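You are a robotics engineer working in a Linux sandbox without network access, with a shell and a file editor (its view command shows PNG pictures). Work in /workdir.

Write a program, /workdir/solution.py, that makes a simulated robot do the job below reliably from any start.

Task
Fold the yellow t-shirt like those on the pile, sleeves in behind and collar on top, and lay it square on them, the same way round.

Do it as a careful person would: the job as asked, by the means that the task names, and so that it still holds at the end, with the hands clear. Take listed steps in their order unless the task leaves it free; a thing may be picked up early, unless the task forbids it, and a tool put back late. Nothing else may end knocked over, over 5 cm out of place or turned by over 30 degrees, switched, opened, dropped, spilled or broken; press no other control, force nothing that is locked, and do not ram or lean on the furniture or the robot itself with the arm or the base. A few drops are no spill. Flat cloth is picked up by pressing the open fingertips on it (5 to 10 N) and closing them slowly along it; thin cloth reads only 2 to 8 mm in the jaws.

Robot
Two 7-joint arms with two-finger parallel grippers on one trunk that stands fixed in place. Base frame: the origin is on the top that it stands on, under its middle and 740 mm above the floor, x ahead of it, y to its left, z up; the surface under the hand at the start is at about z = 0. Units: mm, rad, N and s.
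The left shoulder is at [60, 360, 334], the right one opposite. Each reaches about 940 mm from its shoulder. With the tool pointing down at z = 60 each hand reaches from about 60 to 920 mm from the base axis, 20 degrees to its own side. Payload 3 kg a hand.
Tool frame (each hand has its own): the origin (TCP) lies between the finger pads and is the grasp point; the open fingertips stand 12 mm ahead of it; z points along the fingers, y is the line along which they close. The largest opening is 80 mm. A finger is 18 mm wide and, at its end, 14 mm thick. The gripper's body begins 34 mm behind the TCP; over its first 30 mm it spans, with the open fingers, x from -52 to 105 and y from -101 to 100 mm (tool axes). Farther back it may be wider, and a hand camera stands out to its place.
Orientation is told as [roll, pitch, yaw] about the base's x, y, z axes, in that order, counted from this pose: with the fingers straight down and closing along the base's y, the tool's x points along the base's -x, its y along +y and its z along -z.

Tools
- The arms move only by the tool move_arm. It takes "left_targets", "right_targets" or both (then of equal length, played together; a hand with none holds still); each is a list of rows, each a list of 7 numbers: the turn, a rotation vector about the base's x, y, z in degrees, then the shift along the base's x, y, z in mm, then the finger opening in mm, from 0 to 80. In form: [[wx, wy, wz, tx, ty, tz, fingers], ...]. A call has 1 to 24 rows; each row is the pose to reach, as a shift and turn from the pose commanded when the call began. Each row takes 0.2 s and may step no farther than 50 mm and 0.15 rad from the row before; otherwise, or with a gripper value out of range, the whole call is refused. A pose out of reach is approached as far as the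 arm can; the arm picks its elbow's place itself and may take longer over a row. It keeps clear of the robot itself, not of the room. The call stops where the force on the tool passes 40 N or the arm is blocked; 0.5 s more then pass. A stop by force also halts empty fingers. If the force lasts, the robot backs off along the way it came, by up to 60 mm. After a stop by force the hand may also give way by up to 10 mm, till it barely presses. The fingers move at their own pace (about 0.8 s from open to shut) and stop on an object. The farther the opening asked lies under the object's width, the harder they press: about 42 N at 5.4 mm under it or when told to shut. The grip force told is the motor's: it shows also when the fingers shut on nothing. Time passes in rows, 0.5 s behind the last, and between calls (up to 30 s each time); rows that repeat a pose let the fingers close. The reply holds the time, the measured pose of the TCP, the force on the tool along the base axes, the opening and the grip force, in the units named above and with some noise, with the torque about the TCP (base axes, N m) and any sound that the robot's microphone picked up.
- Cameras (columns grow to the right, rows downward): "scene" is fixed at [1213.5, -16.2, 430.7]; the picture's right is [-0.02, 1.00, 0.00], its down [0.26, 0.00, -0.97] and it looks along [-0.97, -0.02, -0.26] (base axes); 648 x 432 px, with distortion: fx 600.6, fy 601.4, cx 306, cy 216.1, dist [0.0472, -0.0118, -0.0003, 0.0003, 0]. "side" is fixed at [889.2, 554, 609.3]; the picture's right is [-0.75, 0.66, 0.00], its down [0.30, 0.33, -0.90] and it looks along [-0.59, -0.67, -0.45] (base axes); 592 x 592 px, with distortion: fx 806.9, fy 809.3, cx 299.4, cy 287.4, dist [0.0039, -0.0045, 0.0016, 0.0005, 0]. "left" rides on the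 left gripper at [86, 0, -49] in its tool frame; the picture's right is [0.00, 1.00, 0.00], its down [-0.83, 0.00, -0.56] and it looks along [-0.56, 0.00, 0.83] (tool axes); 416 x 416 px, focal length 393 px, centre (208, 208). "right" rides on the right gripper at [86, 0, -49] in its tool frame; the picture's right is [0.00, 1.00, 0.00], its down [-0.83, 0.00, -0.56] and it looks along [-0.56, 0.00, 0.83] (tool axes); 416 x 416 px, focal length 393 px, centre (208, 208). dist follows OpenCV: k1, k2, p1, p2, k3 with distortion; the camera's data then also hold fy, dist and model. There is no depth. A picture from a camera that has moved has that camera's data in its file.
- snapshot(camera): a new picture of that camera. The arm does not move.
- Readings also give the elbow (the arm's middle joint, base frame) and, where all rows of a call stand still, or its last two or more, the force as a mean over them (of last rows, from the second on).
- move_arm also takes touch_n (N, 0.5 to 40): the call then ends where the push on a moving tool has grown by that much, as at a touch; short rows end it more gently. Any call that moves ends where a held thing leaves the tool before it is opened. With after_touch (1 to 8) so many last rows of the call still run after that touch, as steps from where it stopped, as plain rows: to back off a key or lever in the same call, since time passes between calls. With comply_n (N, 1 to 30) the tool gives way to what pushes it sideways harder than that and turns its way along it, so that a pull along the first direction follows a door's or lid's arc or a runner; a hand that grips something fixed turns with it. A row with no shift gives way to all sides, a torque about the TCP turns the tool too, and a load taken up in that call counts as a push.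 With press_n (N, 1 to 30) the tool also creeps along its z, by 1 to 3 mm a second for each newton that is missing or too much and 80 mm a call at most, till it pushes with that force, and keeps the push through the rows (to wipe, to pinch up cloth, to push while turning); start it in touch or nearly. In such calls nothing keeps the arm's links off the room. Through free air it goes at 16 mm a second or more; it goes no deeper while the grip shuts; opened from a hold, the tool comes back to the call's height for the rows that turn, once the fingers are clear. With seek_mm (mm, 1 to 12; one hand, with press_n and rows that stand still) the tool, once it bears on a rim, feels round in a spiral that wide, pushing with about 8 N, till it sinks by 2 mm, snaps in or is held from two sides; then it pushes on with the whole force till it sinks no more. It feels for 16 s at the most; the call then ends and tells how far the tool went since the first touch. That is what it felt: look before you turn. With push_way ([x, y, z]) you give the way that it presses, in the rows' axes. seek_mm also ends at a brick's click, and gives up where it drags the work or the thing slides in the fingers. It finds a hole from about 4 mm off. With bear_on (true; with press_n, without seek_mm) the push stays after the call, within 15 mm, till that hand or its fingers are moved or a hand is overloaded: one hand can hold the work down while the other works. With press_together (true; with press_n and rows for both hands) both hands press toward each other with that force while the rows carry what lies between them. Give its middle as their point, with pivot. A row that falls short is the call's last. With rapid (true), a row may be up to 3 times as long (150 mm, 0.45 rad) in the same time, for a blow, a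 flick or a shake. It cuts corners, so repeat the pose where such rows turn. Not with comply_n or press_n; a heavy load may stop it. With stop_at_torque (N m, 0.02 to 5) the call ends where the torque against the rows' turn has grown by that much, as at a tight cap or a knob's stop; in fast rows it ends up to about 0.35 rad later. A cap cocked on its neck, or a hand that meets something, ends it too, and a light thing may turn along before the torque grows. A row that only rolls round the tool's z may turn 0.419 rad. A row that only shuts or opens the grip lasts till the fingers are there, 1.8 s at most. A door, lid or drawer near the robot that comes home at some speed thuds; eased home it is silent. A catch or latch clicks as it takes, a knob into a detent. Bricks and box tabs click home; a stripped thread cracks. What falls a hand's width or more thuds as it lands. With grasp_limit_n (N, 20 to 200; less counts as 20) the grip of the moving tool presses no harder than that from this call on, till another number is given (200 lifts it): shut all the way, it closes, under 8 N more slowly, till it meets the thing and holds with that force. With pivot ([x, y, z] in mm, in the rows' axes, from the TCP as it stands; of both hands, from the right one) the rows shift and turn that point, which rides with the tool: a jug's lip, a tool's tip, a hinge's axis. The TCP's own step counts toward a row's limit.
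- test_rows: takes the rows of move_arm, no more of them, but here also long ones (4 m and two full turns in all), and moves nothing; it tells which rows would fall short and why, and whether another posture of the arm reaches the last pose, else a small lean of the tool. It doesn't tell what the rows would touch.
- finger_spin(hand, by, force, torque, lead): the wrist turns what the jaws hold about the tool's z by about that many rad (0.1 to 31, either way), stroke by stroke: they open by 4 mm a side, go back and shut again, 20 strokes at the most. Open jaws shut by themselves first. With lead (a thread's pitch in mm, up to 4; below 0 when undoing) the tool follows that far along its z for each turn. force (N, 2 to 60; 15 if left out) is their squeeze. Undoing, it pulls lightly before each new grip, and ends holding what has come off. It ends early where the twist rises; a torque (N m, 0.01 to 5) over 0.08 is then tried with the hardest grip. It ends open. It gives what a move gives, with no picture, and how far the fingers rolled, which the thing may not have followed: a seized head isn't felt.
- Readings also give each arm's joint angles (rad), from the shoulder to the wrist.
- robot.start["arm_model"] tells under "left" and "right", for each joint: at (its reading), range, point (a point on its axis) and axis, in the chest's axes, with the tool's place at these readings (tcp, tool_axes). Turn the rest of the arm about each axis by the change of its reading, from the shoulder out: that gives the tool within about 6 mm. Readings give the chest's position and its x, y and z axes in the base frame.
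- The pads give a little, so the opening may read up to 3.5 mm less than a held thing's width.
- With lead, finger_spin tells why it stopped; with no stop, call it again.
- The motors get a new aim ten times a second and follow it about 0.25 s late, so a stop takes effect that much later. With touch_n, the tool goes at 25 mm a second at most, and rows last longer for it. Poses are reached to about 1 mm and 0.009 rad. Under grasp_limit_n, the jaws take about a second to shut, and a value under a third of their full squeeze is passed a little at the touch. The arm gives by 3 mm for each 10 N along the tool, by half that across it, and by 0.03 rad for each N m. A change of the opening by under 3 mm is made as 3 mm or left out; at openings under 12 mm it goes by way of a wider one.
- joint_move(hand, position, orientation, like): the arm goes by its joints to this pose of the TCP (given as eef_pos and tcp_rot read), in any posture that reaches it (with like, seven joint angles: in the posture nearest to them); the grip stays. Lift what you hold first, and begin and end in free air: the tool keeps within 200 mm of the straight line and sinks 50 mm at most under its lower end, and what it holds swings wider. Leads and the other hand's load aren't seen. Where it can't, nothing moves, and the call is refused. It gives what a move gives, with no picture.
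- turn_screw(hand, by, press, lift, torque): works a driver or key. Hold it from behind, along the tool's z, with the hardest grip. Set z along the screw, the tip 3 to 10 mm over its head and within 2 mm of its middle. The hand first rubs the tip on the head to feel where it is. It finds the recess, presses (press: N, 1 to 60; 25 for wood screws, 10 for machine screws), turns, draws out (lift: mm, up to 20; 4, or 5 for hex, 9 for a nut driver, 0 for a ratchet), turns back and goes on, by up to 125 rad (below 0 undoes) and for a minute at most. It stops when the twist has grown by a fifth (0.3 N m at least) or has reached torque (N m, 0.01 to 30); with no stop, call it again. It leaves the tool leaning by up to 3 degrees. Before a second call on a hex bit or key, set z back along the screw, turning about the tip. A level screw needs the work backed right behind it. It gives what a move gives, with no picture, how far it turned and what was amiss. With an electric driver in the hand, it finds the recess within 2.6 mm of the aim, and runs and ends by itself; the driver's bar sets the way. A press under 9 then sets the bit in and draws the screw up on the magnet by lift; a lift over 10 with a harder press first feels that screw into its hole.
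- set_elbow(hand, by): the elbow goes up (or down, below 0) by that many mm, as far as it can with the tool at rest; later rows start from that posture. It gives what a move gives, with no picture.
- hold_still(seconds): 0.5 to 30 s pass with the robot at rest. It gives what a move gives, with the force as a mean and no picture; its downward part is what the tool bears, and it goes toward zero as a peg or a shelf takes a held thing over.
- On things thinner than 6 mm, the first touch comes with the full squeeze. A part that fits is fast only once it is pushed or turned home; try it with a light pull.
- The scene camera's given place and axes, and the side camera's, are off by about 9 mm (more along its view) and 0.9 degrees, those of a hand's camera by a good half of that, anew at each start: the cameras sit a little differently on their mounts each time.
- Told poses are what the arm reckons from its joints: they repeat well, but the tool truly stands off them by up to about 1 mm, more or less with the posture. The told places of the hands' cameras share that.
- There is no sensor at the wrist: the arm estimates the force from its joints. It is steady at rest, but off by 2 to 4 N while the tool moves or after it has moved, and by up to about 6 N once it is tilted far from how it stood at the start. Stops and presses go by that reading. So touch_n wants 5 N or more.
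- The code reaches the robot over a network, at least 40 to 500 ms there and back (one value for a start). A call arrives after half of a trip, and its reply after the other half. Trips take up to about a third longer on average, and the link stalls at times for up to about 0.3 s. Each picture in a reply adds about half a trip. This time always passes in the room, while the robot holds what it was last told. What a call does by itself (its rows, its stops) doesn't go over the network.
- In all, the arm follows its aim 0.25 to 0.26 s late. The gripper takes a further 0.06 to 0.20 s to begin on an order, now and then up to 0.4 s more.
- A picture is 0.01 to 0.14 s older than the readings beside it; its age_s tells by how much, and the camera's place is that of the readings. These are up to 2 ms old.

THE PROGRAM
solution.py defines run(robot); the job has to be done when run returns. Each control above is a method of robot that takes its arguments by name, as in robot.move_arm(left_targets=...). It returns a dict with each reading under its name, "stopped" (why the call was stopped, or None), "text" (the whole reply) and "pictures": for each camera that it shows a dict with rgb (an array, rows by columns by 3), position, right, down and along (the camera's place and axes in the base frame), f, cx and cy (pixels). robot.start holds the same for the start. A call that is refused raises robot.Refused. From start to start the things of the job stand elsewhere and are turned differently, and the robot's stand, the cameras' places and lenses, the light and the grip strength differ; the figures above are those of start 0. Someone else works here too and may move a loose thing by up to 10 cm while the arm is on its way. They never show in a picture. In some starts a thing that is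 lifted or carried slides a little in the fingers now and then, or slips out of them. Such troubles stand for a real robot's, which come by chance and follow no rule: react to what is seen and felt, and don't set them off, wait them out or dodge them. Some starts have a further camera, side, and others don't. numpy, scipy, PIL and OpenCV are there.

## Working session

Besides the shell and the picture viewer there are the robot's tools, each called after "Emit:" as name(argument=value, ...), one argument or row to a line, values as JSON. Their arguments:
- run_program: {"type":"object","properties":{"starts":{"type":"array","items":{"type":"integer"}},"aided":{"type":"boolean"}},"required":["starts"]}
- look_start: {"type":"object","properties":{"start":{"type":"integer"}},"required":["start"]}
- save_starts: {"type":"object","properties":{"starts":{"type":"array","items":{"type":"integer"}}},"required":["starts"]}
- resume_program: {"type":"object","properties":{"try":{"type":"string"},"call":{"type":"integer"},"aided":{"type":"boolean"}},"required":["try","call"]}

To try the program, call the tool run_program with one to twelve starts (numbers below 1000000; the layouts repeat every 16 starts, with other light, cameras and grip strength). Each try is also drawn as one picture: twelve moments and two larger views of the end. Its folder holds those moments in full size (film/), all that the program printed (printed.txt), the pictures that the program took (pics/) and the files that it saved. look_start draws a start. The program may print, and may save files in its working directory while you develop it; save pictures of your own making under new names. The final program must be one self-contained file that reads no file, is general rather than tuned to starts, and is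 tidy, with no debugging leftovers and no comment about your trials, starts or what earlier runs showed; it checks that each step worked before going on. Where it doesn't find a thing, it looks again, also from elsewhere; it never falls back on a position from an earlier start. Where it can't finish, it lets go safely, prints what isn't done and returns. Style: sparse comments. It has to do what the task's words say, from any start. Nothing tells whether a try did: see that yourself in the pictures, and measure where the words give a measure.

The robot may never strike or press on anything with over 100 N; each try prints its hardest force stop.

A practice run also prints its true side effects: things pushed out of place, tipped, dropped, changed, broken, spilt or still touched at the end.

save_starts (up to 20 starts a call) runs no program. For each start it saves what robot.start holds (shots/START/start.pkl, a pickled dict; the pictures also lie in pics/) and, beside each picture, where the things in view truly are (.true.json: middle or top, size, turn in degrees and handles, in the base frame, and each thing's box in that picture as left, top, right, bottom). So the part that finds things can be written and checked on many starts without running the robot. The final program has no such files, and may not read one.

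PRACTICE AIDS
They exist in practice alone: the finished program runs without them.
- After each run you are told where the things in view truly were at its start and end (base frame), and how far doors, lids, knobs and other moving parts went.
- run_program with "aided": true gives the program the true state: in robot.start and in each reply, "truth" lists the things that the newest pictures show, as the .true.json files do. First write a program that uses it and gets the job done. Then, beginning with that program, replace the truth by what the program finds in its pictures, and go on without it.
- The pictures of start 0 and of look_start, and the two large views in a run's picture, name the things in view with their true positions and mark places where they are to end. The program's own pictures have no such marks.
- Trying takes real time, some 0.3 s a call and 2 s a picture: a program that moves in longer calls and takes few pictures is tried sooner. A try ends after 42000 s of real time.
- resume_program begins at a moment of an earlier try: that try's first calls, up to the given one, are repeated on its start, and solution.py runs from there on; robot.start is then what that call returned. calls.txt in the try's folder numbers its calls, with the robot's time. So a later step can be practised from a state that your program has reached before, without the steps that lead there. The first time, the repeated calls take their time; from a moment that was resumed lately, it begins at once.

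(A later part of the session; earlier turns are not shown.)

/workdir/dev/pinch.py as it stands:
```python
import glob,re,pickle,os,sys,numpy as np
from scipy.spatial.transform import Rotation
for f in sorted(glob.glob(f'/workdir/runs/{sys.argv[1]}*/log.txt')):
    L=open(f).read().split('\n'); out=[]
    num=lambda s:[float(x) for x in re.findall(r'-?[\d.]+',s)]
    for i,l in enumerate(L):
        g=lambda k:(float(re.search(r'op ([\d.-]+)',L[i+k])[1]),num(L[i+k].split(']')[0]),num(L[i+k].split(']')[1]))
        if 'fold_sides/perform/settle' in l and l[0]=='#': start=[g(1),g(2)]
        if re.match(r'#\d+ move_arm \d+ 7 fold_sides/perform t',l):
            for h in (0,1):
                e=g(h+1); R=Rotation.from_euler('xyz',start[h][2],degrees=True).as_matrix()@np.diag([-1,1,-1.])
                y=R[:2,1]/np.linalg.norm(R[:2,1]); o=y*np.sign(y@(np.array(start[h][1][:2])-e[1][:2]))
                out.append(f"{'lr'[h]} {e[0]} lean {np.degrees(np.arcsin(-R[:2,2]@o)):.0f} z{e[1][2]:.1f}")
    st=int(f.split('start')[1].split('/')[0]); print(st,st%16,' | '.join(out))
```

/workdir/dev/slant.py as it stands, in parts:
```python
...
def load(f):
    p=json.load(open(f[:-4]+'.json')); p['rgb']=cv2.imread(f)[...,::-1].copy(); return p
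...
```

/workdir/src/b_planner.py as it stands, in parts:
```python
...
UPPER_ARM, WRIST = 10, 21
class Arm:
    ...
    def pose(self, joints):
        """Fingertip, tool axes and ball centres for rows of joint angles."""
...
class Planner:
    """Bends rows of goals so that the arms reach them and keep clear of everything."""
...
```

```bash
cd /workdir; cat src/c_driver.py src/e_moves.py
```

```text
# Moving the robot

class Driver:
    def __init__(self, robot):
        self.robot = robot
        self.reading = robot.start
        self.planner = Planner(robot.start)
        self.grip = {hand: float(np.clip(robot.start[hand + "_opening"], 0, OPEN)) for hand in HANDS}
        self.rest = self.joints()
        for hand, side in zip(HANDS, (1, -1)):
            goal = Goal(np.array([400.0, 430.0 * side, 340.0]), upright(0), OPEN, LOOSE)
            self.rest = self.planner.posture({hand: goal}, self.rest)[0]

    def joints(self):
        return {hand: np.array(self.reading[hand + "_joint angles"], float) for hand in HANDS}

    def opening(self, hand):
        return self.reading[hand + "_opening"]

    def now(self, hand):
        rot = Rotation.from_euler("xyz", self.reading[hand + "_tcp_rot"]).as_matrix() @ DOWNWARD
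        return Goal(np.array(self.reading[hand + "_eef_pos"]) + TIP * rot[:, 2], rot, self.grip[hand], LOOSE)

    def reached(self, hand, joints, grip):
        tip, rot, _ = self.planner.arms[hand].pose(joints[hand][None])
        return Goal(tip[0], rot[0], grip, LOOSE)

    def move(self, rows, press=None):
        """Plays the rows and tells whether they ran to their end. A press keeps the height it finds."""
        hands = list(rows[0])
        if press:
            drop = {hand: UP * (self.now(hand).tip - rows[0][hand].tip)[2] for hand in hands}
            rows = [{hand: row[hand]._replace(tip=row[hand].tip + drop[hand]) for hand in hands} for row in rows]
        postures = self.planner.follow(rows, self.joints())[0]
        path = [{hand: self.now(hand) for hand in hands}]
        for row, joints in zip(rows, postures):
            path += between(path[-1], {hand: self.reached(hand, joints, row[hand].grip) for hand in hands})
        for i in range(1, len(path), 24):
            targets = {}
            for hand in hands:
                origin = self.now(hand)
                if press:
                    origin.tip[2] = path[i - 1][hand].tip[2]
                targets[hand + "_targets"] = [relative(origin, row[hand]) for row in path[i:i + 24]]
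                self.grip[hand] = targets[hand + "_targets"][-1][6]
            self.reading = self.robot.move_arm(**targets, **({"press_n": press} if press else {}))
            last = path[i:i + 24][-1]
            miss = max(np.linalg.norm((self.now(hand).tip - last[hand].tip)[:2 if press else 3]) for hand in hands)
            if self.reading["stopped"] or miss > 20:
                return False
        return True

    def nearest(self, rows):
        """The number of the row at which the hands stand."""
        now = {hand: self.now(hand) for hand in rows[0]}
        return int(np.argmin([sum(np.linalg.norm(goal.tip[:2] - now[hand].tip[:2]) + abs(goal.tip[2] - now[hand].tip[2])
                                  + 20 * np.linalg.norm(goal.rot - now[hand].rot) + abs(goal.grip - self.opening(hand))
                                  for hand, goal in row.items()) for row in rows]))

    def settle(self, row, press):
        for _ in range(6):
            before = [self.now(hand).tip[2] for hand in row]
            if not self.move([row] * 3, press):
                return False
            if max(z - self.now(hand).tip[2] for z, hand in zip(before, row)) < 0.8:
                return True
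        return False

    def rub(self, rows, press):
        """Comes down on the first row and plays the rest pressing. After a jam it presses anew and goes on."""
        if self.move([rise(rows[0])[0], rows[0]]):
            for _ in range(3):
                if self.settle(rows[0], press) and self.move(rows[1:], press):
                    return True
                rows = rows[self.nearest(rows):]
                if len(rows) <= 3:
                    self.set_grips({hand: goal.grip for hand, goal in rows[-1].items()})
                    return True
        return False

    def lift(self, hands):
        """Straight up from wherever the hands are, and apart if both were at work."""
        for _ in range(2):
            low = {hand: self.now(hand) for hand in hands if self.now(hand).tip[2] < HOVER - 20}
            risen = not low or self.move(rise(low))
            if len(hands) == 2 or not risen:
                self.move(parting({hand: self.now(hand) for hand in HANDS}))
            if risen:
                return
        if min(self.now(hand).tip[2] for hand in HANDS) < 90:
            raise Trouble("an arm is blocked")
        self.park()

    def set_grips(self, grips):
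        if any(abs(self.opening(hand) - grip) > 2 for hand, grip in grips.items()):
            self.reading = self.robot.move_arm(
                **{hand + "_targets": [[0.0] * 6 + [float(grip)]] for hand, grip in grips.items()})
        self.grip.update(grips)

    def fly(self, hand, joints):
        if np.abs(self.joints()[hand] - joints[hand]).max() < 0.1 and joints is self.rest:
            return True
        goal = self.reached(hand, joints, OPEN)
        try:
            self.reading = self.robot.joint_move(
                hand=hand, position=(goal.tip - TIP * goal.rot[:, 2]).tolist(), like=joints[hand].tolist(),
                orientation=Rotation.from_matrix(goal.rot @ DOWNWARD).as_euler("xyz").tolist())
        except self.robot.Refused:
            return False
        return not self.reading["stopped"]

    def park(self, hands=HANDS):
        waiting = [hand for hand in hands if not self.fly(hand, self.rest)]
        if not all(self.fly(hand, self.rest) for hand in waiting):
            raise Trouble("an arm finds no way back")

    def go_to(self, joints, hands):
        """Brings the hands to a posture in free air. Two hands close in by rows; one that is not needed is parked."""
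        self.park([hand for hand in HANDS if hand not in hands])
        rows = []
        if len(hands) == 2:
            hands = sorted(hands, key=lambda hand: abs(self.now(hand).tip[1]))
            above = {hand: self.reached(hand, joints, OPEN) for hand in HANDS}
            *postures, joints = joints, *self.planner.follow(parting(above), joints)[0]
            rows = [{hand: self.reached(hand, posture, self.grip[hand]) for hand in HANDS} for posture in postures]
        for order in (hands, hands, hands[::-1]):
            if all(self.fly(hand, joints) for hand in order):
                return not rows or self.move(rows[::-1])
            self.park()
        raise Trouble("an arm finds no way to its place")


def relative(origin, goal):
    shift = goal.tip - origin.tip - TIP * (goal.rot[:, 2] - origin.rot[:, 2])
    turn = Rotation.from_matrix(goal.rot @ origin.rot.T).as_rotvec(degrees=True)
    return [*turn.tolist(), *shift.tolist(), float(goal.grip)]


def between(row, goal):
    """Rows from one row to the next, none longer than the robot takes."""
    turns = {hand: Rotation.from_matrix(goal[hand].rot @ row[hand].rot.T).as_rotvec() for hand in goal}
    count = max(max(np.linalg.norm(goal[hand].tip - row[hand].tip) / 46, np.linalg.norm(turns[hand]) / 0.142)
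                for hand in goal)
    return [{hand: goal[hand]._replace(tip=row[hand].tip + (goal[hand].tip - row[hand].tip) * t,
                                       rot=Rotation.from_rotvec(turns[hand] * t).as_matrix() @ row[hand].rot)
             for hand in goal} for t in steps(int(count) + 1)]


# The moves, as rows of goals

# edge: a point on the cloth's edge; normal: the bearing out of it; side: where the camera stands out
Hold = namedtuple("Hold", "edge normal side apart")
# depth: the inner finger's distance from the edge; roll, curl: the lean as the fingers start and go on closing
Nip = namedtuple("Nip", "width depth roll curl start press least")
Transfer = namedtuple("Transfer", "nip pinch carry lay release")
# spots: where to press for a given way; effort: the cost of a degree of turn; pull: the least shift for it
Sliding = namedtuple("Sliding", "spots z turns effort pull")
SIDE_NIP = Nip(32, 23, 3, 0, 6, 7, EMPTY)
END_NIP = Nip(44, 32, 3, 3, 9, 8, EMPTY)
PACKET_NIP = Nip(66, 51, 7, 8, 16, 8, 6.0)
# the sides' creases, in the order of folding, with an allowance for the cloth's creep
CREASES = {1: 100.0, -1: 96.0}
SIDES = tuple(CREASES)
CREASE_SLANT = 2.2
HALF_CREASE = 15.0
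END_HOLD = 72.0
TOUCH_DOWN = -77.0
LAY_SLACK = 14.0
# after opening: distance swept on, change of height, part of the lean that is left, part of the opening
SWEEP_OFF = ((6, 0, 0.7, 0.6), (14, -2, 0.35, 1), (22, -4, 0, 1), (34, -4, 0, 1), (46, -4, 0, 1), (58, -4, 0, 1),
             (66, 10, 0, 1))
STROKE_OFF = ((7, 2, 16, 22), (15, 3, 10, 38), (24, 3, 5, 38), (38, 2, 5, 38), (52, 2, 5, 38), (66, 2, 5, 38),
              (80, 2, 5, 38), (92, 6, 5, 38), (96, 20, 5, 38))


def stance(hold, tip, lean, grip, give):
    rot = leaned(upright(hold.normal - 90 * hold.side), hold.normal, lean)
    return Goal(tip, leaned(rot, hold.normal + 90 * hold.side, hold.apart), grip, give)


def gripped(hold, nip, part=1.0):
    """Where the fingertips' middle is as they close; the inner finger stays in its place."""
    return hold.edge - heading(hold.normal) * (nip.depth - nip.width / 2 * (1 - part) - 2.5 * part)


def pinch_rows(holds, nip):
    return [{hand: stance(hold, gripped(hold, nip, t) + UP * nip.start, nip.roll + nip.curl * t * t,
                          nip.width * (1 - t), EXACT) for hand, hold in holds.items()}
            for t in (0, *steps(int((nip.width - 2) / 4.5)), 1)]


def fold(holds, nip, crease, height, leans, count):
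    """Lays the held edge over the line through crease's origin along its u axis."""
    carry, release = [{} for _ in range(count)], [{} for _ in SWEEP_OFF]
    for hand, hold in holds.items():
        u, v = crease.local(gripped(hold, nip))
        swing = -2 * wrapped(hold.normal - crease.yaw - 90 * np.sign(v))
        for row, t in zip(carry, steps(count)):
            tip = crease.at(u, v * np.cos(np.pi * t), 3 + 0.82 * abs(v) * np.sin(np.pi * t) + (height - 3) * t)
            now = hold._replace(normal=hold.normal + swing * t)
            row[hand] = stance(now, tip, (nip.roll + nip.curl) * (1 - t) - leans[hand] * t, 0, LOOSE)
        for row, (along, lift, lean, grip) in zip(release, SWEEP_OFF):
            lift *= (height - 11) / 7 if lift < 0 else 1
            shift = UP * lift - heading(now.normal) * along
            row[hand] = stance(now, tip + shift, -leans[hand] * lean, 30 * grip, SWEEP)
    return Transfer(nip, pinch_rows(holds, nip), carry, [], release)


def hold_at(cloth, u, v, normal, side, apart=0):
    return Hold(cloth.frame.at(*cloth.edge(u, v, normal)), cloth.frame.yaw + normal, side, apart)


def deeper(nip, misses):
    return nip._replace(width=nip.width + 4 * misses, depth=nip.depth + 3 * misses)


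def side_folds(shirt, sign, misses=0):
    """The ways to fold the side with that sign of v, held by its hem corner and its cuff."""
    slack = 0.2 * max(215 - abs(shirt.edge(78, sign * 225, sign * 121.7)[1]), 0)  # of a cuff that has flopped in
    crease = Frame(shirt.frame.at(0, sign * (CREASES[sign] - slack)), shirt.frame.yaw + sign * CREASE_SLANT)
    for (hem, cuff), sides in itertools.product((HANDS, HANDS[::-1]), itertools.product((1, -1), repeat=2)):
        holds = {hem: hold_at(shirt, -172, sign * 150, sign * 90, sides[0]),
                 cuff: hold_at(shirt, 78, sign * 225, sign * 121.7, sides[1])}
        yield fold(holds, deeper(SIDE_NIP, misses), crease, 18, {hem: 10, cuff: 20}, 12)


def end_holds(cloth, u):
    """Both hands side by side on the collar end, their cameras turned away from each other."""
    left = 1 if cloth.frame.axes[1, 1] > 0 else -1
    return {hand: hold_at(cloth, u, side * END_HOLD, 0, side, 6) for hand, side in zip(HANDS, (left, -left))}


def half_folds(strip, misses=0):
    ends = [strip.edge(u, side * END_HOLD, normal)[0] for u, normal in ((184, 0), (-200, 180)) for side in (1, -1)]
    crease = Frame(strip.frame.at(np.mean(ends) + HALF_CREASE), strip.frame.yaw + 90)
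    yield fold(end_holds(strip, 184), deeper(END_NIP, misses), crease, 25, dict.fromkeys(HANDS, 20), 20)


def carries(cloth, pile, misses=0):
    """Hangs the packet by its collar end, sets its fold down on the pile and lays the rest forward."""
    packet, half = cloth.frame, cloth.outline[:, 0].max()
    nip, holds = deeper(PACKET_NIP, misses), end_holds(cloth, half - 8)
    hangs = np.array([half + packet.local(hold.edge)[0] - nip.depth for hold in holds.values()])
    hang = hangs.mean()

    def pair(frame, z, raised, lean, grip=0.0, give=LOOSE):
        tips = [frame.at(extra * (1 - raised), hold.side * END_HOLD, z + extra * raised)
                for hold, extra in zip(holds.values(), hangs - hang)]
        return {hand: stance(holds[hand]._replace(normal=frame.yaw), tip, lean, grip, give)
                for hand, tip in zip(holds, tips)}

    def bow(t, straight):
        return straight * t + (1 - straight) * np.array([np.sin(t * np.pi / 2), 1 - np.cos(t * np.pi / 2)])

    top, start = PILE_TOP + hang + 28, packet.moved(hang - half)
    carry = []
    for t in steps(12):
        up, back = bow(t - np.sin(2 * np.pi * t) / 12, 0.7)
        lean = (nip.roll + nip.curl) * (1 - t) + 25 * t
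        carry.append(pair(start.moved(-0.9 * hang * back), 8 + (top - 8) * up, up, lean))
    start, over = start.moved(-0.9 * hang), Frame(pile.at(TOUCH_DOWN), packet.yaw + wrapped(pile.yaw - packet.yaw))
    carry += [pair(start.toward(over, t - np.sin(2 * np.pi * t) / 8), top, 1, 25 + 5 * t) for t in (*steps(22), 1, 1)]
    lay = [pair(over, top - 14, 1, 30), pair(over, top - 28, 1, 30)]
    for t in steps(13):
        ahead, down = bow(t, 0.5)
        end = over.moved((hang - LAY_SLACK) * ahead)
        lay.append(pair(end, PILE_TOP + hang + (18 - hang) * down, 1 - down, 30 - 10 * t))
    release = [pair(end.moved(along), PILE_TOP + 18 + lift, 0, lean, grip, SWEEP if along < 20 else FADING)
               for along, lift, lean, grip in STROKE_OFF]
    yield Transfer(nip, pinch_rows(holds, nip), carry, lay, release)


def key_rows(transfer):
    return [transfer.pinch[0], transfer.pinch[-1], *transfer.carry[1::2], *transfer.lay[::2], *transfer.release[::3],
            *rise(transfer.release[-1])[1::2]]


def sliding(folded):
    """A strip is stiff enough to turn on the spot; a spread shirt rucks unless it is pulled by its leading parts."""
    if len(folded) == 2:
        return Sliding(lambda way: ((140, 0), (-150, 0)), 9, range(-75, 76, 15), 0.04, 0)
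    spots = [(u, sign * (20 if sign in folded else v)) for u, v in ((120, 125), (-150, 100)) for sign in SIDES]
    return Sliding(lambda way: sorted(spots, key=lambda spot: -way @ spot)[:2], 6, (0, 12, -12, 25, -25), 0.12, 4)


def slides(arms, start, goal, spots, z):
    """The ways to slide the cloth from start to goal under open fingers that press on these spots."""
    count = int(max(abs(goal.yaw - start.yaw) / 6, np.linalg.norm(goal.origin - start.origin) / 14)) + 1
    frames, middle = [start.toward(goal, t) for t in (0, *steps(count))], start.toward(goal, 0.5)
    for hands in itertools.permutations(HANDS, len(spots)):
        for rolls in itertools.product((-45, 20, -110), repeat=len(spots)):
            yaws = [bearing(middle.at(*spot) - arms[hand].shoulder) - arms[hand].mirror * roll - middle.yaw
                    for hand, spot, roll in zip(hands, spots, rolls)]
            yield [{hand: Goal(frame.at(*spot, z), upright(frame.yaw + yaw), OPEN, LEVEL)
                    for hand, spot, yaw in zip(hands, spots, yaws)} for frame in frames]


def pats(packet, z):
    """The ways to pat the packet flat with the open fingers of one hand."""
    for lean, hand, turn in itertools.product((0, 20, 35), HANDS, (0, 180, 90, -90)):
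        frame = Frame(packet.origin, packet.yaw + turn)
        rot = leaned(upright(frame.yaw), frame.yaw, lean)
        yield [{hand: Goal(frame.at(u, v, z + lift), rot, OPEN, LEVEL)}
               for u in (52, 0, -52) for v in (30, -30) for lift in (36, 36, 18, 6, 0, 0, 0, 18, 36)]


def sparse_rows(rows):
    return [*rows[::3], rows[-1], *rise(rows[-1])[1::2]]
```

```bash
cd /workdir; grep -n "lay_on_pile" runs/033_start1016/log.txt | head -60; echo; tail -n 75 runs/033_start1016/log.txt | head -n 47
```

```text
185:#133 move_arm 1  lay_on_pile/find_pile t=300.2 (1s) 
187:FOUND 10 blue lay_on_pile/find_pile call 134
188:FOUND 11 yellow lay_on_pile call 137
191:#140 move_arm 4  lay_on_pile/slide/approach t=314.8 (1s) 
193:#142 move_arm 2  lay_on_pile/slide t=316.0 (8s) 
195:#143 move_arm 3 7 lay_on_pile/slide/settle t=317.2 (19s) 
197:#144 move_arm 3 7 lay_on_pile/slide/settle t=318.4 (22s) 
199:#145 move_arm 3 7 lay_on_pile/slide/settle t=319.6 (23s) 
201:#146 move_arm 20 7 lay_on_pile/slide t=324.3 (95s) 
203:#147 move_arm 6  lay_on_pile/slide/lift t=326.9 (17s) 
205:FOUND 12 blue lay_on_pile/find_pile call 149
206:FOUND 13 yellow lay_on_pile call 151
210:#154 move_arm 5  lay_on_pile/perform/approach/go_to t=340.2 (1s) 
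213:#155 move_arm 1  lay_on_pile/perform/approach t=341.2 (1s) 
216:#156 move_arm 4  lay_on_pile/perform/approach t=342.7 (1s) 
219:#159 move_arm 2  lay_on_pile/perform t=344.9 (13s) 
222:#160 move_arm 3 8 lay_on_pile/perform/settle t=346.1 (14s) 
225:#161 move_arm 3 8 lay_on_pile/perform/settle t=347.5 (19s) 
228:#162 move_arm 3 8 lay_on_pile/perform/settle t=348.7 (16s) 
231:#163 move_arm 15 8 lay_on_pile/perform t=352.4 (69s) 
234:#164 move_arm 24  lay_on_pile/perform t=358.1 (109s) 
237:#165 move_arm 12  lay_on_pile/perform t=361.1 (54s) 
240:#168 move_arm 24  lay_on_pile/perform t=366.3 (97s) STOP stopped in row 21 (left hand): the arm was blocked (arm near the robot's body); the commanded pose is now the measured one
243:MOVE FAILED lay_on_pile/perform
244:#169 move_arm 6  lay_on_pile/perform/lift t=367.3 (10s)  left hand out of reach, approached as far as the arm can: row 1 (row 1: the arm would meet the robot's body; short by 19.0 mm and 0.052 rad)
247:MOVE FAILED lay_on_pile/perform/lift
248:#170 move_arm 24  lay_on_pile/perform/lift t=368.7 (6s) STOP stopped in row 2 (left hand): the arm was blocked (arm near the robot's body); the commanded pose is now the measured one left hand out of reach, approached as far as the arm can: row 2 (row 2: the arm would meet the robot's body; short by 5.0 mm and 0.122 rad)
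251:MOVE FAILED lay_on_pile/perform/lift
252:#171 move_arm 6  lay_on_pile/perform/lift t=369.6 (1s)  left hand out of reach, approached as far as the arm can: row 1 (row 1: the arm would meet the robot's body; short by 20.0 mm and 0.052 rad)
255:MOVE FAILED lay_on_pile/perform/lift
256:#172 move_arm 24  lay_on_pile/perform/lift t=371.1 (3s)  left hand out of reach, approached as far as the arm can: row 2 (row 2: the arm would meet the robot's body; short by 5.0 mm and 0.14 rad)
259:MOVE FAILED lay_on_pile/perform/lift

       l [410.0, -151.7, 23.9] [  0.  -0. -38.] F [-2.1, 2.1, 5.9] op 80.0 q [ 0.94  0.7   0.03  1.91 -0.04  0.53  0.34]
#145 move_arm 3 7 lay_on_pile/slide/settle t=319.6 (23s) 
       l [409.9, -151.6, 23.9] [  0.   0. -38.] F [-0.44, 2.21, 6.52] op 80.0 q [ 0.94  0.71  0.03  1.91 -0.04  0.53  0.34]
#146 move_arm 20 7 lay_on_pile/slide t=324.3 (95s) 
       l [460.1, -1.0, 23.4] [   0.    0. -151.] F [0.2, -0.1, 6.5] op 80.0 q [ 0.29  0.61  0.39  2.2  -0.56  0.42 -1.5 ]
#147 move_arm 6  lay_on_pile/slide/lift t=326.9 (17s) 
       l [459.0, -0.7, 248.2] [  -0.    1. -151.] F [0.5, 1.6, -0.3] op 80.0 q [ 0.05  0.09  0.7   2.21 -0.09  0.86 -1.83]
FOUND 12 blue lay_on_pile/find_pile call 149
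FOUND 13 yellow lay_on_pile call 151
PACKET [457.  -3.] 175.5 [192. 175.] rel pile [-56. 267.] 1.2
STATION [457.  -3.] 175 -> [457.  -3.] 175 1s
COST 3.6
#154 move_arm 5  lay_on_pile/perform/approach/go_to t=340.2 (1s) 
       l [387.0, 76.7, 251.0] [  8.  -6. -95.] F [0.4, 2.3, -1.2] op 80.0 q [ 0.68 -0.3   0.04  2.68  0.03  0.58 -0.96]
       r [372.7, -68.8, 252.0] [-8. -7. 85.] F [1.3, -1.7, -1.0] op 80.0 q [ 0.81 -0.32 -0.06  2.7  -0.08  0.59 -0.67]
#155 move_arm 1  lay_on_pile/perform/approach t=341.2 (1s) 
       l [386.9, 76.8, 251.0] [  8.  -6. -95.] F [0.26, 2.24, -1.21] op 65.9 q [ 0.68 -0.3   0.04  2.68  0.03  0.58 -0.96]
       r [373.1, -68.9, 252.4] [-8. -6. 86.] F [0.65, -1.33, -1.11] op 65.9 q [ 0.81 -0.32 -0.06  2.69 -0.08  0.6  -0.68]
#156 move_arm 4  lay_on_pile/perform/approach t=342.7 (1s) 
       l [387.9, 76.1, 95.1] [  6.  -6. -94.] F [-0.2, 0.0, -0.1] op 65.9 q [ 0.67  0.16  0.05  2.7   0.07  0.13 -0.99]
       r [372.6, -69.3, 94.6] [-7. -6. 85.] F [1.5, -0.3, 0.2] op 65.9 q [ 0.79  0.15 -0.05  2.73 -0.09  0.11 -0.65]
#159 move_arm 2  lay_on_pile/perform t=344.9 (13s) 
       l [387.1, 76.6, 28.4] [  7.  -6. -95.] F [1.6, 1.5, -0.1] op 65.9 q [ 0.69  0.39  0.03  2.66  0.03 -0.07 -0.96]
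       r [372.8, -69.7, 27.6] [-7. -6. 85.] F [0.8, -0.3, -0.5] op 65.9 q [ 0.8   0.39 -0.06  2.68 -0.1  -0.08 -0.64]
#160 move_arm 3 8 lay_on_pile/perform/settle t=346.1 (14s) 
       l [387.3, 75.5, 20.9] [  7.  -6. -95.] F [2.6, 3.7, -0.2] op 65.9 q [ 0.69  0.42  0.02  2.65  0.03 -0.09 -0.96]
       r [373.5, -68.8, 19.7] [-7. -6. 86.] F [0.2, -0.6, 0.3] op 65.9 q [ 0.8   0.42 -0.06  2.67 -0.1  -0.11 -0.64]
#161 move_arm 3 8 lay_on_pile/perform/settle t=347.5 (19s) 
       l [388.3, 76.0, 18.3] [  6.  -5. -95.] F [-1.5, 4.4, 6.5] op 65.9 q [ 0.71  0.43  0.01  2.64  0.03 -0.07 -0.96]
       r [373.4, -68.8, 18.7] [-7. -6. 86.] F [0.1, -1.6, 6.8] op 65.9 q [ 0.82  0.42 -0.08  2.66 -0.1  -0.1  -0.64]
#162 move_arm 3 8 lay_on_pile/perform/settle t=348.7 (16s) 
       l [387.8, 75.6, 18.3] [  7.  -3. -94.] F [2.17, 5.64, 8.52] op 65.9 q [ 0.83  0.43 -0.08  2.63  0.05 -0.04 -0.94]
       r [373.4, -69.3, 18.7] [-7. -6. 85.] F [1.1, -0.53, 6.97] op 65.9 q [ 0.8   0.42 -0.06  2.66 -0.1  -0.1  -0.64]
#163 move_arm 15 8 lay_on_pile/perform t=352.4 (69s) 
       l [415.6, 72.5, 17.5] [ 15.  -2. -94.] F [-2.2, 4.0, 4.7] op 8.3 q [ 1.04  0.5  -0.28  2.6   0.09 -0.17 -0.91]
       r [401.5, -71.3, 17.6] [-15.  -6.  85.] F [-0.1, 1.1, 5.0] op 8.0 q [ 1.08  0.5  -0.31  2.64 -0.01 -0.23 -0.64]
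#164 move_arm 24  lay_on_pile/perform t=358.1 (109s) 
       l [519.6, 221.3, 214.6] [ 27.  -6. -95.] F [0.1, 3.2, -1.2] op 8.0 q [ 0.9  -0.11 -0.71  2.72 -0.49  0.03 -0.97]
       r [506.4, 74.7, 218.1] [-28.  -6.  85.] F [0.6, -1.6, -3.4] op 7.7 q [ 1.5   0.32 -0.72  2.2  -0.36  0.34 -0.29]
#165 move_arm 12  lay_on_pile/perform t=361.1 (54s) 
       l [507.1, 334.1, 216.9] [ 30.  -6. -95.] F [0.8, 1.7, 0.7] op 8.0 q [ 0.82 -0.24 -0.96  2.82 -0.65 -0.04 -1.16]
       r [491.6, 188.2, 219.7] [-30.  -6.  84.] F [-0.2, -0.2, -2.2] op 7.7 q [ 1.52  0.53 -0.63  1.88 -0.24  0.5  -0.23]
#168 move_arm 24  lay_on_pile/perform t=366.3 (97s) STOP stopped in row 21 (left hand): the arm was blocked (arm near the robot's body); the commanded pose is now the measured one
       l [348.5, 349.1, 74.3] [ 10.  -3. -96.] F [0.1, 2.6, -0.2] op 38.1 q [ 0.33  0.1  -0.66  2.99 -1.24 -0.19 -0.74]
       r [331.4, 204.5, 73.4] [-5. -6. 84.] F [0.9, -0.7, -0.7] op 37.8 q [ 1.28  0.59 -0.15  2.01  0.07  0.42 -0.36]
MOVE FAILED lay_on_pile/perform
#169 move_arm 6  lay_on_pile/perform/lift t=367.3 (10s)  left hand out of reach, approached as far as the arm can: row 1 (row 1: the arm would meet the robot's body; short by 19.0 mm and 0.052 rad)
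```

```bash
cd /workdir; grep -l "robot's body" runs/0[2-3]*/log.txt 2>/dev/null; echo; for d in runs/0{2,3}*_start*; do s=${d##*start}; if [ $((s%16)) -eq 8 ]; then echo $d $(cat $d/printed.txt | tail -n 2 | cut -c1-150); fi; done; ls runs/032_start40008; tail -n 30 runs/032_start40008/calls.txt | cut -c1-200
```

```text
runs/023_start916/log.txt
runs/023_start923/log.txt
runs/023_start924/log.txt
runs/033_start1016/log.txt
runs/033_start952/log.txt

runs/020_start56
runs/024_start328
runs/025_start1016
runs/026_start1016 chest position: [-0.1, -0.1, 334.0] chest axes: [[1.0, -0.0001, 0.0], [0.0001, 1.0, 0.0], [0.0, 0.0, 1.0]]
runs/031_start952
runs/032_start40008
runs/033_start1016 Not finished: an arm is blocked
runs/033_start952 Not finished: an arm is blocked
calls.txt
film
film.png
pics
printed.txt
solution.py
155 354.1 s snapshot
156 354.4 s snapshot
157 355.8 s move_arm
158 357.1 s move_arm
159 358.4 s move_arm
160 359.9 s move_arm
161 361.3 s move_arm
162 365.2 s move_arm
163 371.2 s move_arm
164 374.3 s move_arm
165 374.5 s snapshot
166 374.8 s snapshot
167 380.3 s move_arm
168 381.8 s move_arm
169 387.6 s move_arm
170 388.6 s move_arm
171 391.0 s joint_move
172 395.8 s joint_move
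173 397.1 s move_arm
174 397.3 s snapshot
175 401.8 s joint_move
176 403.5 s move_arm
177 403.7 s snapshot
178 409.5 s move_arm
179 415.1 s move_arm
180 418.0 s move_arm
181 419.9 s move_arm
182 424.3 s joint_move
183 424.5 s snapshot
184 426.8 s joint_move
```

```bash
cd /workdir; python3 dev/pinch.py 033; ls dev; cat dev/hook.py
```

```text
1016 8 l 3.2 lean 3 z14.3 | r 2.2 lean 3 z14.1 | l 2.6 lean 3 z14.3 | r 2.6 lean 3 z14.2
1200 0 l 5.2 lean 3 z14.7 | r 2.6 lean 3 z14.3 | l 2.6 lean 3 z14.6 | r 2.6 lean 3 z14.2
1201 1 l 5.2 lean 3 z14.3 | r 3.0 lean 3 z14.6 | l 2.4 lean 3 z14.5 | r 2.5 lean 3 z15.0
1209 9 l 2.8 lean 3 z14.9 | r 2.8 lean 3 z14.5 | l 3.4 lean 3 z14.2 | r 4.4 lean 3 z14.7
19 3 l 3.8 lean 3 z14.1 | r 4.5 lean 3 z14.4 | l 3.1 lean 3 z14.3 | r 3.1 lean 3 z14.6
20 4 l 3.6 lean 3 z14.6 | r 3.4 lean 3 z13.7 | l 3.4 lean 3 z14.9 | r 2.9 lean 3 z14.1
28 12 l 2.3 lean 3 z14.8 | r 2.5 lean 3 z14.2 | l 2.5 lean 3 z14.7 | r 2.6 lean 3 z14.3
335 15 l 4.3 lean 3 z13.7 | r 3.2 lean 3 z14.2 | l 3.2 lean 3 z13.6 | r 2.9 lean 3 z14.2
40018 2 l 2.4 lean 2 z14.5 | r 2.7 lean 3 z14.1 | l 1.9 lean 3 z14.2 | r 3.2 lean 3 z14.1
40019 3 l 4.4 lean 3 z13.6 | r 4.1 lean 3 z14.5 | l 2.2 lean 3 z13.9 | r 2.4 lean 3 z14.5
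952 8 l 3.6 lean 3 z14.4 | r 2.3 lean 3 z13.8 | l 2.1 lean 3 z14.6 | r 2.7 lean 3 z13.9
954 10 l 2.4 lean 3 z14.2 | r 2.4 lean 3 z14.2 | l 2.0 lean 3 z14.6 | r 2.4 lean 3 z14.4
a15.py
arm.py
body.py
col.py
cond.py
e1.py
e2.py
e3.py
e4.py
e5.py
e6.py
e7.py
e8.py
e_press.py
e_probe.py
e_survey.py
edge.py
fin.py
flat.py
geo.py
hook.py
inject.py
jam.py
kin.py
lib0.py
meas.py
obl.py
off.py
ops.py
p1.py
p2.py
p3.py
p4.py
p5.py
p6.py
pinch.py
probe.py
probe2.py
probe3.py
r1.py
s1.py
seg.py
seg2.py
seq.py
slant.py
stage.py
strips.py
sv.py
svp.py
t1.py
t2.py
t3.py
t4.py
t5.py
t6.py
t7.py
t8.py
thr.py
thr2.py
v1.py
v2.py


# ---- development hook ----
import os, re, time, pickle, traceback, inspect
_log = open("log.txt", "a"); np.set_printoptions(suppress=True, linewidth=200)
def log(*a): print(*a, file=_log, flush=True)
STARTNO = int((re.search(r"start(\d+)", os.getcwd()) or [0, 0])[1])
def _where():
    return "/".join(f.function for f in inspect.stack()[::-1] if f.function in (
        "get_bearings", "fold_sides", "fold_in_half", "lay_on_pile", "square_up", "bring", "approach", "slide", "perform", "settle", "go_to", "lift", "withdraw", "find_pile", "smooth", "check"))
class Spy:
    def __init__(s, robot): s.r = robot; s.start = robot.start; s.Refused = robot.Refused; s.n = 0; s.truth = None
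    def __getattr__(s, name):
        def call(**kw):
            t = time.time()
            try: l = getattr(s.r, name)(**kw)
            except s.Refused as e:
                log("REFUSED", name, _where(), str(e)[:300]); raise
            s.n += 1
            if name == "snapshot":
                s.truth = l.get("truth"); return l
            hands = [h for h in HANDS if h + "_targets" in kw or kw.get("hand") == h]
            extra = [x for x in l["text"].split("\n") if not re.match(r"(left_|right_|chest|time|stopped|stops so far|(left|right) joints allow)", x)]
            rows = len(kw.get(hands[0] + "_targets", [])) if hands else 0
            if name != "joint_move" or l["stopped"]:
                log(f"#{s.n} {name} {rows} {kw.get('press_n', '')} {_where()} t={l['time']:.1f} ({time.time()-t:.0f}s)", "STOP " + str(l["stopped"]) if l["stopped"] else "", *extra)
                for h in hands:
                    log("      ", h[0], l[h + "_eef_pos"], np.round(np.degrees(l[h + "_tcp_rot"])), "F", l.get(h + "_mean force", l[h + "_wrist_force"]), "op", l[h + "_opening"], "q", np.round(l[h + "_joint angles"], 2))
            return l
        return call
def _wrap(cls, name, after):
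    old = getattr(cls, name)
    def new(self, *a, **k):
        t = time.process_time(); r = old(self, *a, **k); after(self, a, r, time.process_time() - t); return r
    setattr(cls, name, new)
_seen = []
def _found(job, a, r, dt):
    view, points = r
    tr = job.robot.truth
    _seen.append(dict(where=_where(), colour=a[0], z=a[3], picture=dict(view.picture), error=view.error.copy(), points=points, truth=tr, call=job.robot.n,
                      pile=job.planner.pile and (job.planner.pile.frame.origin, job.planner.pile.frame.yaw)))
    pickle.dump(_seen, open("seen.pkl", "wb"))
    log("FOUND", len(_seen) - 1, a[0], _where(), "call", job.robot.n)
_wrap(Job, "find", _found)
_wrap(Job, "station", lambda j, a, r, dt: log("STATION", np.round(a[0].frame.origin[:2]), round(a[0].frame.yaw), "->", np.round(r[0].origin[:2]), round(r[0].yaw), f"{dt:.0f}s"))
_wrap(Job, "in_place", lambda j, a, r, dt: r or log("NOT IN PLACE", a[1], _where()))
_wrap(Job, "perform", lambda j, a, r, dt: log("PERFORMED", r))
_wrap(Job, "best_way", lambda j, a, r, dt: inspect.stack()[2].function == "perform" and log("COST", round(r[0], 1)))
_wrap(Driver, "move", lambda d, a, r, dt: r or log("MOVE FAILED", _where()))
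_wrap(Job, "find_folded", lambda j, a, r, dt: a[0] == "yellow" and log("PACKET", np.round(r.frame.origin[:2]), round(r.frame.yaw, 1), np.round(2 * r.outline.max(0)), "rel pile", np.round(j.planner.pile.frame.local(r.frame.origin)), round(wrapped(r.frame.yaw - j.planner.pile.frame.yaw), 1)))
_wrap(Job, "find_on_pile", lambda j, a, r, dt: log("HEIGHT", [(t["top_z"] - 41, t["lies_open"]) for t in j.robot.truth or [] if "yellow" in t["name"]]))
_match = match
def match(folded, points, yaws):
    r = _match(folded, points, yaws); o = r[0].outline
    e = lambda s: [int((s * o[np.abs(o[:, 0] - u) < 5, 1]).max(initial=0)) for u in (-180, -80, 20, 100, 150)]
    if r[1] < 50: log("MATCH", folded, np.round(r[0].frame.origin[:2]), round(r[0].frame.yaw, 1), "stray", round(r[1], 1), *[e(s) for s in folded])
    return r
_run = run
def run(robot):
    try: _run(Spy(robot))
    except Exception as e:
        log(traceback.format_exc()); print("EXC", repr(e)[:200])
```

```bash
cd /workdir; for r in 020_start56 024_start328 031_start952 033_start952; do echo == $r; grep -A2 -E "COST|lay_on_pile/perform |lay_on_pile/perform/lift" runs/$r/log.txt | grep -A60 -m1 "lay_on_pile" | cut -c1-170 | tail -n 22; done; for r in 916 923 924; do grep -m2 -A2 "robot's body" runs/023_start$r/log.txt | cut -c1-260; done; cat dev/body.py | head -40
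```

```text
== 020_start56
== 024_start328
#156 move_arm 2  lay_on_pile/perform t=419.8 (9s) 
       l [385.2, 78.6, 28.1] [  7.  -4. -93.] F [1.6, -0.7, 0.1] op 66.0 q [ 0.78  0.39 -0.06  2.66 -0.01 -0.04 -0.88]
       r [375.8, -68.0, 28.0] [-7. -6. 87.] F [1.0, -1.1, 0.5] op 66.0 q [ 0.78  0.39 -0.04  2.67 -0.09 -0.08 -0.69]
--
#160 move_arm 15 8 lay_on_pile/perform t=428.6 (83s) 
       l [412.9, 74.5, 18.5] [ 15.   2. -92.] F [-2.6, -2.6, 8.0] op 8.9 q [ 1.24  0.52 -0.46  2.59 -0.02 -0.07 -0.74]
       r [405.2, -68.6, 18.1] [-15.  -6.  87.] F [-1.2, 2.4, 5.2] op 7.9 q [ 1.04  0.5  -0.28  2.63 -0.01 -0.23 -0.68]
#161 move_arm 24  lay_on_pile/perform t=434.8 (111s) 
       l [519.2, 224.0, 214.9] [ 27.  -6. -94.] F [0.2, -1.1, -0.5] op 8.4 q [ 0.85 -0.12 -0.66  2.72 -0.52  0.05 -0.93]
       r [508.0, 77.1, 214.7] [-28.  -6.  85.] F [-0.7, -0.3, -1.6] op 7.7 q [ 1.49  0.34 -0.71  2.18 -0.33  0.34 -0.33]
#162 move_arm 12  lay_on_pile/perform t=438.5 (60s) 
       l [508.5, 333.2, 217.3] [ 30.  -6. -95.] F [-1.0, -0.7, -1.2] op 8.4 q [ 0.78 -0.23 -0.9   2.83 -0.58 -0.04 -1.21]
       r [493.6, 187.8, 217.1] [-30.  -6.  84.] F [-0.5, 0.2, -2.1] op 7.7 q [ 1.53  0.55 -0.64  1.87 -0.24  0.49 -0.24]
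#165 move_arm 24  lay_on_pile/perform t=446.3 (88s) 
       l [292.9, 356.2, 91.1] [  9.  -8. -96.] F [-1.3, -1.0, -0.7] op 38.4 q [ 0.02  0.04 -0.56  2.98 -1.95 -0.24 -0.24]
       r [279.4, 208.5, 91.3] [-5. -6. 84.] F [-2.7, -0.3, -0.2] op 37.9 q [ 1.38  0.51 -0.16  2.09  0.05  0.42 -0.26]
#166 move_arm 8  lay_on_pile/perform/lift t=449.1 (2s) 
       l [287.8, 356.5, 249.7] [ 35. -12. -99.] F [-2.4, -2.0, -1.3] op 38.4 q [-0.2  -0.72 -0.44  3.01 -2.61 -0.51  0.47]
       r [278.9, 208.7, 252.1] [-5. -6. 84.] F [-2.3, 1.0, -1.2] op 37.9 q [ 1.38  0.22 -0.18  2.05 -0.03  0.76 -0.23]
#167 move_arm 16  lay_on_pile/perform/lift t=454.1 (3s) 
       l [335.3, 354.8, 308.7] [  41.   15. -125.] F [-0.7, -1.1, 0.5] op 38.4 q [-0.01 -0.79 -0.38  2.86 -2.7  -0.46  0.17]
       r [339.4, -230.3, 312.6] [-1. -8. 56.] F [-1.8, -0.1, -1.1] op 37.9 q [ 0.85 -0.94 -0.44  2.88 -0.37  1.04 -0.24]
== 031_start952
#180 move_arm 2  lay_on_pile/perform t=413.6 (6s) 
       l [382.9, 80.0, 28.1] [  7.  -4. -95.] F [-1.5, -0.7, 0.8] op 65.9 q [ 0.78  0.38 -0.05  2.67  0.02 -0.04 -0.93]
       r [369.9, -65.3, 28.2] [-7. -6. 85.] F [-1.6, 0.6, 0.3] op 66.0 q [ 0.83  0.39 -0.08  2.67 -0.1  -0.08 -0.62]
--
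#185 move_arm 15 8 lay_on_pile/perform t=423.1 (87s) 
       l [410.8, 76.2, 18.8] [ 15.   2. -94.] F [-3.1, 0.2, 6.1] op 7.8 q [ 1.21  0.51 -0.43  2.6   0.01 -0.09 -0.81]
       r [398.6, -69.9, 18.0] [-16.  -6.  85.] F [-2.6, 0.7, 6.3] op 7.8 q [ 1.11  0.5  -0.33  2.65 -0.01 -0.24 -0.62]
#186 move_arm 24  lay_on_pile/perform t=429.7 (140s) 
       l [525.8, 213.8, 218.8] [  28.   -5. -100.] F [-0.3, 0.6, -1.0] op 7.5 q [ 0.89 -0.1  -0.67  2.71 -0.41  0.01 -1.11]
       r [498.6, 69.7, 218.4] [-28.  -6.  79.] F [-0.8, 0.3, -1.2] op 7.4 q [ 1.55  0.32 -0.76  2.2  -0.38  0.4  -0.16]
#187 move_arm 12  lay_on_pile/perform t=433.7 (76s) 
       l [517.4, 320.2, 220.5] [  30.   -6. -106.] F [-1.2, 0.5, -2.3] op 7.5 q [ 1.04 -0.31 -1.11  2.8  -0.36  0.02 -1.57]
       r [477.1, 179.4, 220.2] [-30.  -6.  75.] F [-0.3, 1.0, -0.8] op 7.3 q [ 1.6   0.53 -0.68  1.88 -0.26  0.6  -0.05]
#190 move_arm 24  lay_on_pile/perform t=440.3 (114s) 
       l [324.7, 383.6, 90.6] [  -6.  -15. -105.] F [1.8, 0.2, -0.5] op 38.4 q [ 0.96 -0.35 -1.35  2.98 -0.39  0.53 -1.83]
       r [268.2, 236.4, 91.1] [-5. -6. 74.] F [-0.2, 0.2, -1.9] op 38.2 q [ 1.47  0.57 -0.22  1.98  0.07  0.49 -0.07]
#191 move_arm 6  lay_on_pile/perform/lift t=442.2 (2s) 
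       l [324.4, 383.6, 251.7] [  -6.  -15. -106.] F [0.9, 0.3, -1.9] op 38.4 q [ 0.54 -0.92 -0.8   2.88 -0.4   1.22 -1.64]
       r [268.9, 236.7, 251.6] [-5. -6. 74.] F [-0.2, 1.3, -2.1] op 38.2 q [ 1.48  0.29 -0.25  1.94 -0.01  0.81 -0.04]
#192 move_arm 14  lay_on_pile/perform/lift t=446.1 (3s) 
       l [342.5, 383.2, 311.2] [  -6.  -16. -107.] F [-1.6, 0.8, -1.6] op 38.4 q [ 0.6  -0.93 -0.73  2.73 -0.31  1.37 -1.64]
       r [338.4, -230.9, 311.9] [-2. -7. 48.] F [-1.0, 2.2, 0.7] op 38.2 q [ 0.91 -0.96 -0.48  2.88 -0.45  1.07 -0.04]
== 033_start952
#166 move_arm 24  lay_on_pile/perform t=389.7 (106s) STOP stopped in row 21 (left hand): the arm was blocked (arm near the robot's body); the commanded pose is now the me
       l [350.8, 350.0, 74.5] [ 10.  -3. -96.] F [0.4, 0.9, 0.3] op 38.5 q [ 0.33  0.11 -0.66  2.99 -1.23 -0.2  -0.74]
       r [337.7, 205.6, 73.0] [-5. -6. 84.] F [0.8, 1.6, -1.1] op 37.8 q [ 1.29  0.6  -0.17  2.    0.09  0.44 -0.38]
--
#167 move_arm 7  lay_on_pile/perform/lift t=390.7 (13s)  left hand out of reach, approached as far as the arm can: row 1 (row 1: the arm would meet the robot's body; shor
       l [351.3, 349.8, 80.2] [ 10.  -3. -96.] F [-1.2, 0.0, -0.9] op 38.5 q [ 0.29  0.08 -0.63  2.99 -1.26 -0.18 -0.73]
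       r [338.1, 205.2, 95.4] [-5. -6. 84.] F [0.3, 1.3, -0.9] op 37.8 q [ 1.3   0.55 -0.18  2.    0.08  0.47 -0.38]
MOVE FAILED lay_on_pile/perform/lift
#168 move_arm 24  lay_on_pile/perform/lift t=392.3 (8s)  left hand out of reach, approached as far as the arm can: row 2 (row 2: the arm would meet the robot's body; shor
       l [350.6, 349.5, 85.5] [  11.   -2. -101.] F [0.1, 1.2, -0.5] op 38.5 q [ 0.35  0.04 -0.69  3.02 -1.17 -0.17 -0.92]
       r [338.2, 185.0, 105.1] [-5. -6. 83.] F [-0.1, 2.4, -1.1] op 37.8 q [ 1.3   0.49 -0.19  2.08  0.07  0.46 -0.37]
MOVE FAILED lay_on_pile/perform/lift
#169 move_arm 8  lay_on_pile/perform/lift t=393.7 (5s) STOP stopped in row 1 (left hand): the arm was blocked (arm near the robot's body); the commanded pose is now the m
       l [350.6, 349.8, 85.5] [  11.   -2. -101.] F [-0.6, -0.7, 0.3] op 38.5 q [ 0.34  0.04 -0.68  3.03 -1.17 -0.17 -0.92]
       r [338.2, 185.0, 104.6] [-5. -6. 83.] F [-0.1, 1.9, -0.6] op 37.8 q [ 1.3   0.49 -0.19  2.08  0.07  0.46 -0.37]
MOVE FAILED lay_on_pile/perform/lift
#170 move_arm 24  lay_on_pile/perform/lift t=395.0 (6s) STOP stopped in row 3 (left hand): the arm was blocked (arm near the robot's body); the commanded pose is now the 
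       l [350.6, 349.3, 87.8] [  12.   -1. -107.] F [-1.1, 0.6, 1.3] op 38.5 q [ 0.33  0.02 -0.68  3.02 -1.22 -0.16 -0.97]
       r [337.8, 181.2, 106.1] [-5. -6. 83.] F [-0.6, 1.5, -0.9] op 37.8 q [ 1.29  0.48 -0.19  2.09  0.07  0.45 -0.37]
MOVE FAILED lay_on_pile/perform/lift
#171 move_arm 7  withdraw/lift t=399.0 (5s) STOP stopped in row 3 (left hand): the arm was blocked (arm near the robot's body); the commanded pose is now the measured one
       l [350.2, 351.2, 113.6] [  17.   -5. -108.] F [-0.5, 0.8, 0.6] op 38.5 q [-0.85  0.    0.39  2.92 -1.79 -0.26 -0.5 ]
#181 move_arm 6  square_up t=376.8 (1s)  right hand out of reach, approached as far as the arm can: row 3 (row 3: the arm would meet the robot's body; short by 6.0 mm and 0.157 rad)
       r [198.9, -469.4, 116.1] [22. 16. 32.] F [-0.9, 0.5, -0.1] op 80.0 q [ 0.36 -0.78 -1.28  3.03 -0.89  1.23 -0.44]
MOVE FAILED square_up
#182 move_arm 6  square_up t=377.9 (1s)  right hand out of reach, approached as far as the arm can: row 1 (row 1: the arm would meet the robot's body; short by 4.0 mm and 0.122 rad)
       r [198.8, -469.5, 116.1] [22. 16. 32.] F [-1.0, 0.5, -0.1] op 80.0 q [ 0.36 -0.78 -1.28  3.03 -0.89  1.23 -0.45]
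MOVE FAILED square_up
#225 move_arm 3 5 square_up/settle t=412.0 (9s) STOP stopped in row 1 (right hand): the arm was blocked (arm near the robot's body); the commanded pose is now the measured one
       r [346.7, -443.9, 64.1] [   0.   -3. -151.] F [1.0, -2.1, 0.7] op 79.9 q [ 1.81 -0.08 -2.24  2.97 -0.62  0.18 -3.47]
MOVE FAILED square_up/settle
#226 move_arm 3 5 square_up/settle t=412.7 (10s) STOP stopped in row 1 (right hand): the arm was blocked (arm near the robot's body); the commanded pose is now the measured one
       r [346.7, -443.9, 64.1] [   0.   -3. -151.] F [1.0, -2.1, 0.8] op 79.9 q [ 1.81 -0.08 -2.24  2.97 -0.62  0.18 -3.47]
MOVE FAILED square_up/settle
#177 move_arm 6  square_up t=403.8 (1s)  right hand out of reach, approached as far as the arm can: row 3 (row 3: the arm would meet the robot's body; short by 6.0 mm and 0.14 rad)
       r [199.6, -490.8, 117.3] [19. 14. 30.] F [2.4, 0.4, 2.2] op 79.7 q [ 0.26 -0.77 -1.25  3.03 -0.92  1.18 -0.5 ]
MOVE FAILED square_up
#178 move_arm 5  square_up t=404.8 (1s)  right hand out of reach, approached as far as the arm can: row 1 (row 1: the arm would meet the robot's body; short by 6.0 mm and 0.14 rad)
       r [199.6, -490.9, 117.2] [19. 14. 30.] F [2.3, 0.5, 2.3] op 79.7 q [ 0.26 -0.77 -1.25  3.03 -0.92  1.18 -0.5 ]
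MOVE FAILED square_up
import numpy as np
def spheres(c, q):
    p, R, pts, ax = c.fk(q)
    S, U, E, W = pts[0], pts[2], pts[3], pts[4]
    side = ax * -np.sign(S[1])
    u = (U - S) / np.linalg.norm(U - S)
    f = ax[4] * np.sign(ax[4] @ (W - E))
    x, y, z = R.T
    out = [(S - [0, 0, h], r) for h, r in ((300, 85), (220, 66), (140, 62), (70, 66))]
    out += [(S + side[1] * k, 60) for k in (-72, 0, 72)]
    out += [(S + u * 70 + side[1] * 45, 60), (S + u * 150, 60), (S + u * 220, 58), (U - u * 40 + (E - U) * 0.45 + side[3] * 35, 58)]
    out += [(E + side[3] * k, 58) for k in (-55, 0, 55)]
    out += [(W - f * a + side[5] * k, r) for a, k, r in ((320, -25, 58), (260, 0, 58), (200, 12, 58), (150, 55, 44), (100, 82, 36), (50, 88, 40), (0, 80, 53), (0, 0, 56))]
    out += [(p - z * k, 48) for k in (245, 195, 140)] + [(p - z * 125 + y * k, 30) for k in (-62, 62)]
    out += [(p - z * 72 + y * k, 38) for k in (-70, -23, 23, 70)]
    out += [(p - z * 55 - x * 30, 24), (p - z * 49 + x * 86, 24), (p - z * 72 + x * 48, 18)]
    return np.array([o[0] for o in out]), np.array([o[1] for o in out], float)
```

```bash
cd /workdir; cat > dev/own.py <<'EOF'
import pickle, sys, glob, re, numpy as np
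src = "".join(open(f).read() for f in sorted(glob.glob("/workdir/src/*.py")))
exec(src)
start = pickle.load(open(sorted(glob.glob("/workdir/shots/*/start.pkl"))[0], "rb"))
P = Planner(start)
def gaps(hand, q):
    arm = P.arms[hand]; b = arm.pose(np.array(q, float)[None])[2][0]; r = arm.radius
    g = np.linalg.norm(b[:, None] - b[None], axis=-1) - r[:, None] - r
    own = g[WRIST:, :UPPER_ARM]; i, j = np.unravel_index(own.argmin(), own.shape)
    fore = g[14:WRIST, :UPPER_ARM-1]; k, l = np.unravel_index(fore.argmin(), fore.shape)
    return round(own.min(), 1), (WRIST + i, j), round(fore.min(), 1), (14 + k, l)
if __name__ == "__main__":
    for tag, h, q in [("B","left",[0.35,0.09,-0.69,3.0,-1.22,-0.2,-0.77]),("B","left",[0.33,0.1,-0.66,2.99,-1.24,-0.19,-0.74]),("B","left",[-0.85,0.,0.39,2.92,-1.79,-0.26,-0.5]),
      ("B","left",[0.32,0.03,-0.66,3.02,-1.2,-0.16,-0.98]),
      ("B","right",[0.36,-0.78,-1.28,3.03,-0.89,1.23,-0.44]),("B","right",[1.81,-0.08,-2.24,2.97,-0.62,0.18,-3.47]),
      ("ok","left",[0.02,0.04,-0.56,2.98,-1.95,-0.24,-0.24]),("ok","left",[-0.2,-0.72,-0.44,3.01,-2.61,-0.51,0.47]),("ok","left",[0.96,-0.35,-1.35,2.98,-0.39,0.53,-1.83])]:
        print(tag, h, q, gaps(h, q))
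    print(P.arms["left"].low, P.arms["left"].high)
EOF
python3 dev/own.py; ls shots | head -30
```

```text
B left [0.35, 0.09, -0.69, 3.0, -1.22, -0.2, -0.77] (np.float64(89.9), (np.int64(26), np.int64(1)), np.float64(16.6), (np.int64(18), np.int64(4)))
B left [0.33, 0.1, -0.66, 2.99, -1.24, -0.19, -0.74] (np.float64(89.8), (np.int64(26), np.int64(1)), np.float64(19.5), (np.int64(18), np.int64(4)))
B left [-0.85, 0.0, 0.39, 2.92, -1.79, -0.26, -0.5] (np.float64(79.5), (np.int64(21), np.int64(6)), np.float64(48.1), (np.int64(18), np.int64(6)))
B left [0.32, 0.03, -0.66, 3.02, -1.2, -0.16, -0.98] (np.float64(91.0), (np.int64(32), np.int64(1)), np.float64(16.0), (np.int64(18), np.int64(4)))
B right [0.36, -0.78, -1.28, 3.03, -0.89, 1.23, -0.44] (np.float64(52.2), (np.int64(31), np.int64(1)), np.float64(-3.1), (np.int64(18), np.int64(4)))
B right [1.81, -0.08, -2.24, 2.97, -0.62, 0.18, -3.47] (np.float64(113.0), (np.int64(32), np.int64(1)), np.float64(13.4), (np.int64(18), np.int64(4)))
ok left [0.02, 0.04, -0.56, 2.98, -1.95, -0.24, -0.24] (np.float64(35.9), (np.int64(26), np.int64(1)), np.float64(-0.4), (np.int64(18), np.int64(4)))
ok left [-0.2, -0.72, -0.44, 3.01, -2.61, -0.51, 0.47] (np.float64(20.0), (np.int64(24), np.int64(5)), np.float64(30.0), (np.int64(18), np.int64(4)))
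ok left [0.96, -0.35, -1.35, 2.98, -0.39, 0.53, -1.83] (np.float64(89.2), (np.int64(32), np.int64(1)), np.float64(44.0), (np.int64(20), np.int64(4)))
[-2.74234 -1.60788 -2.74234  0.62    -2.74234 -0.45596 -3.52774] [2.74234 1.60788 2.74234 2.97687 2.74234 2.7     1.95694]
0
1
10
11
12
13
14
15
2
3
4
5
6
7
8
9
```

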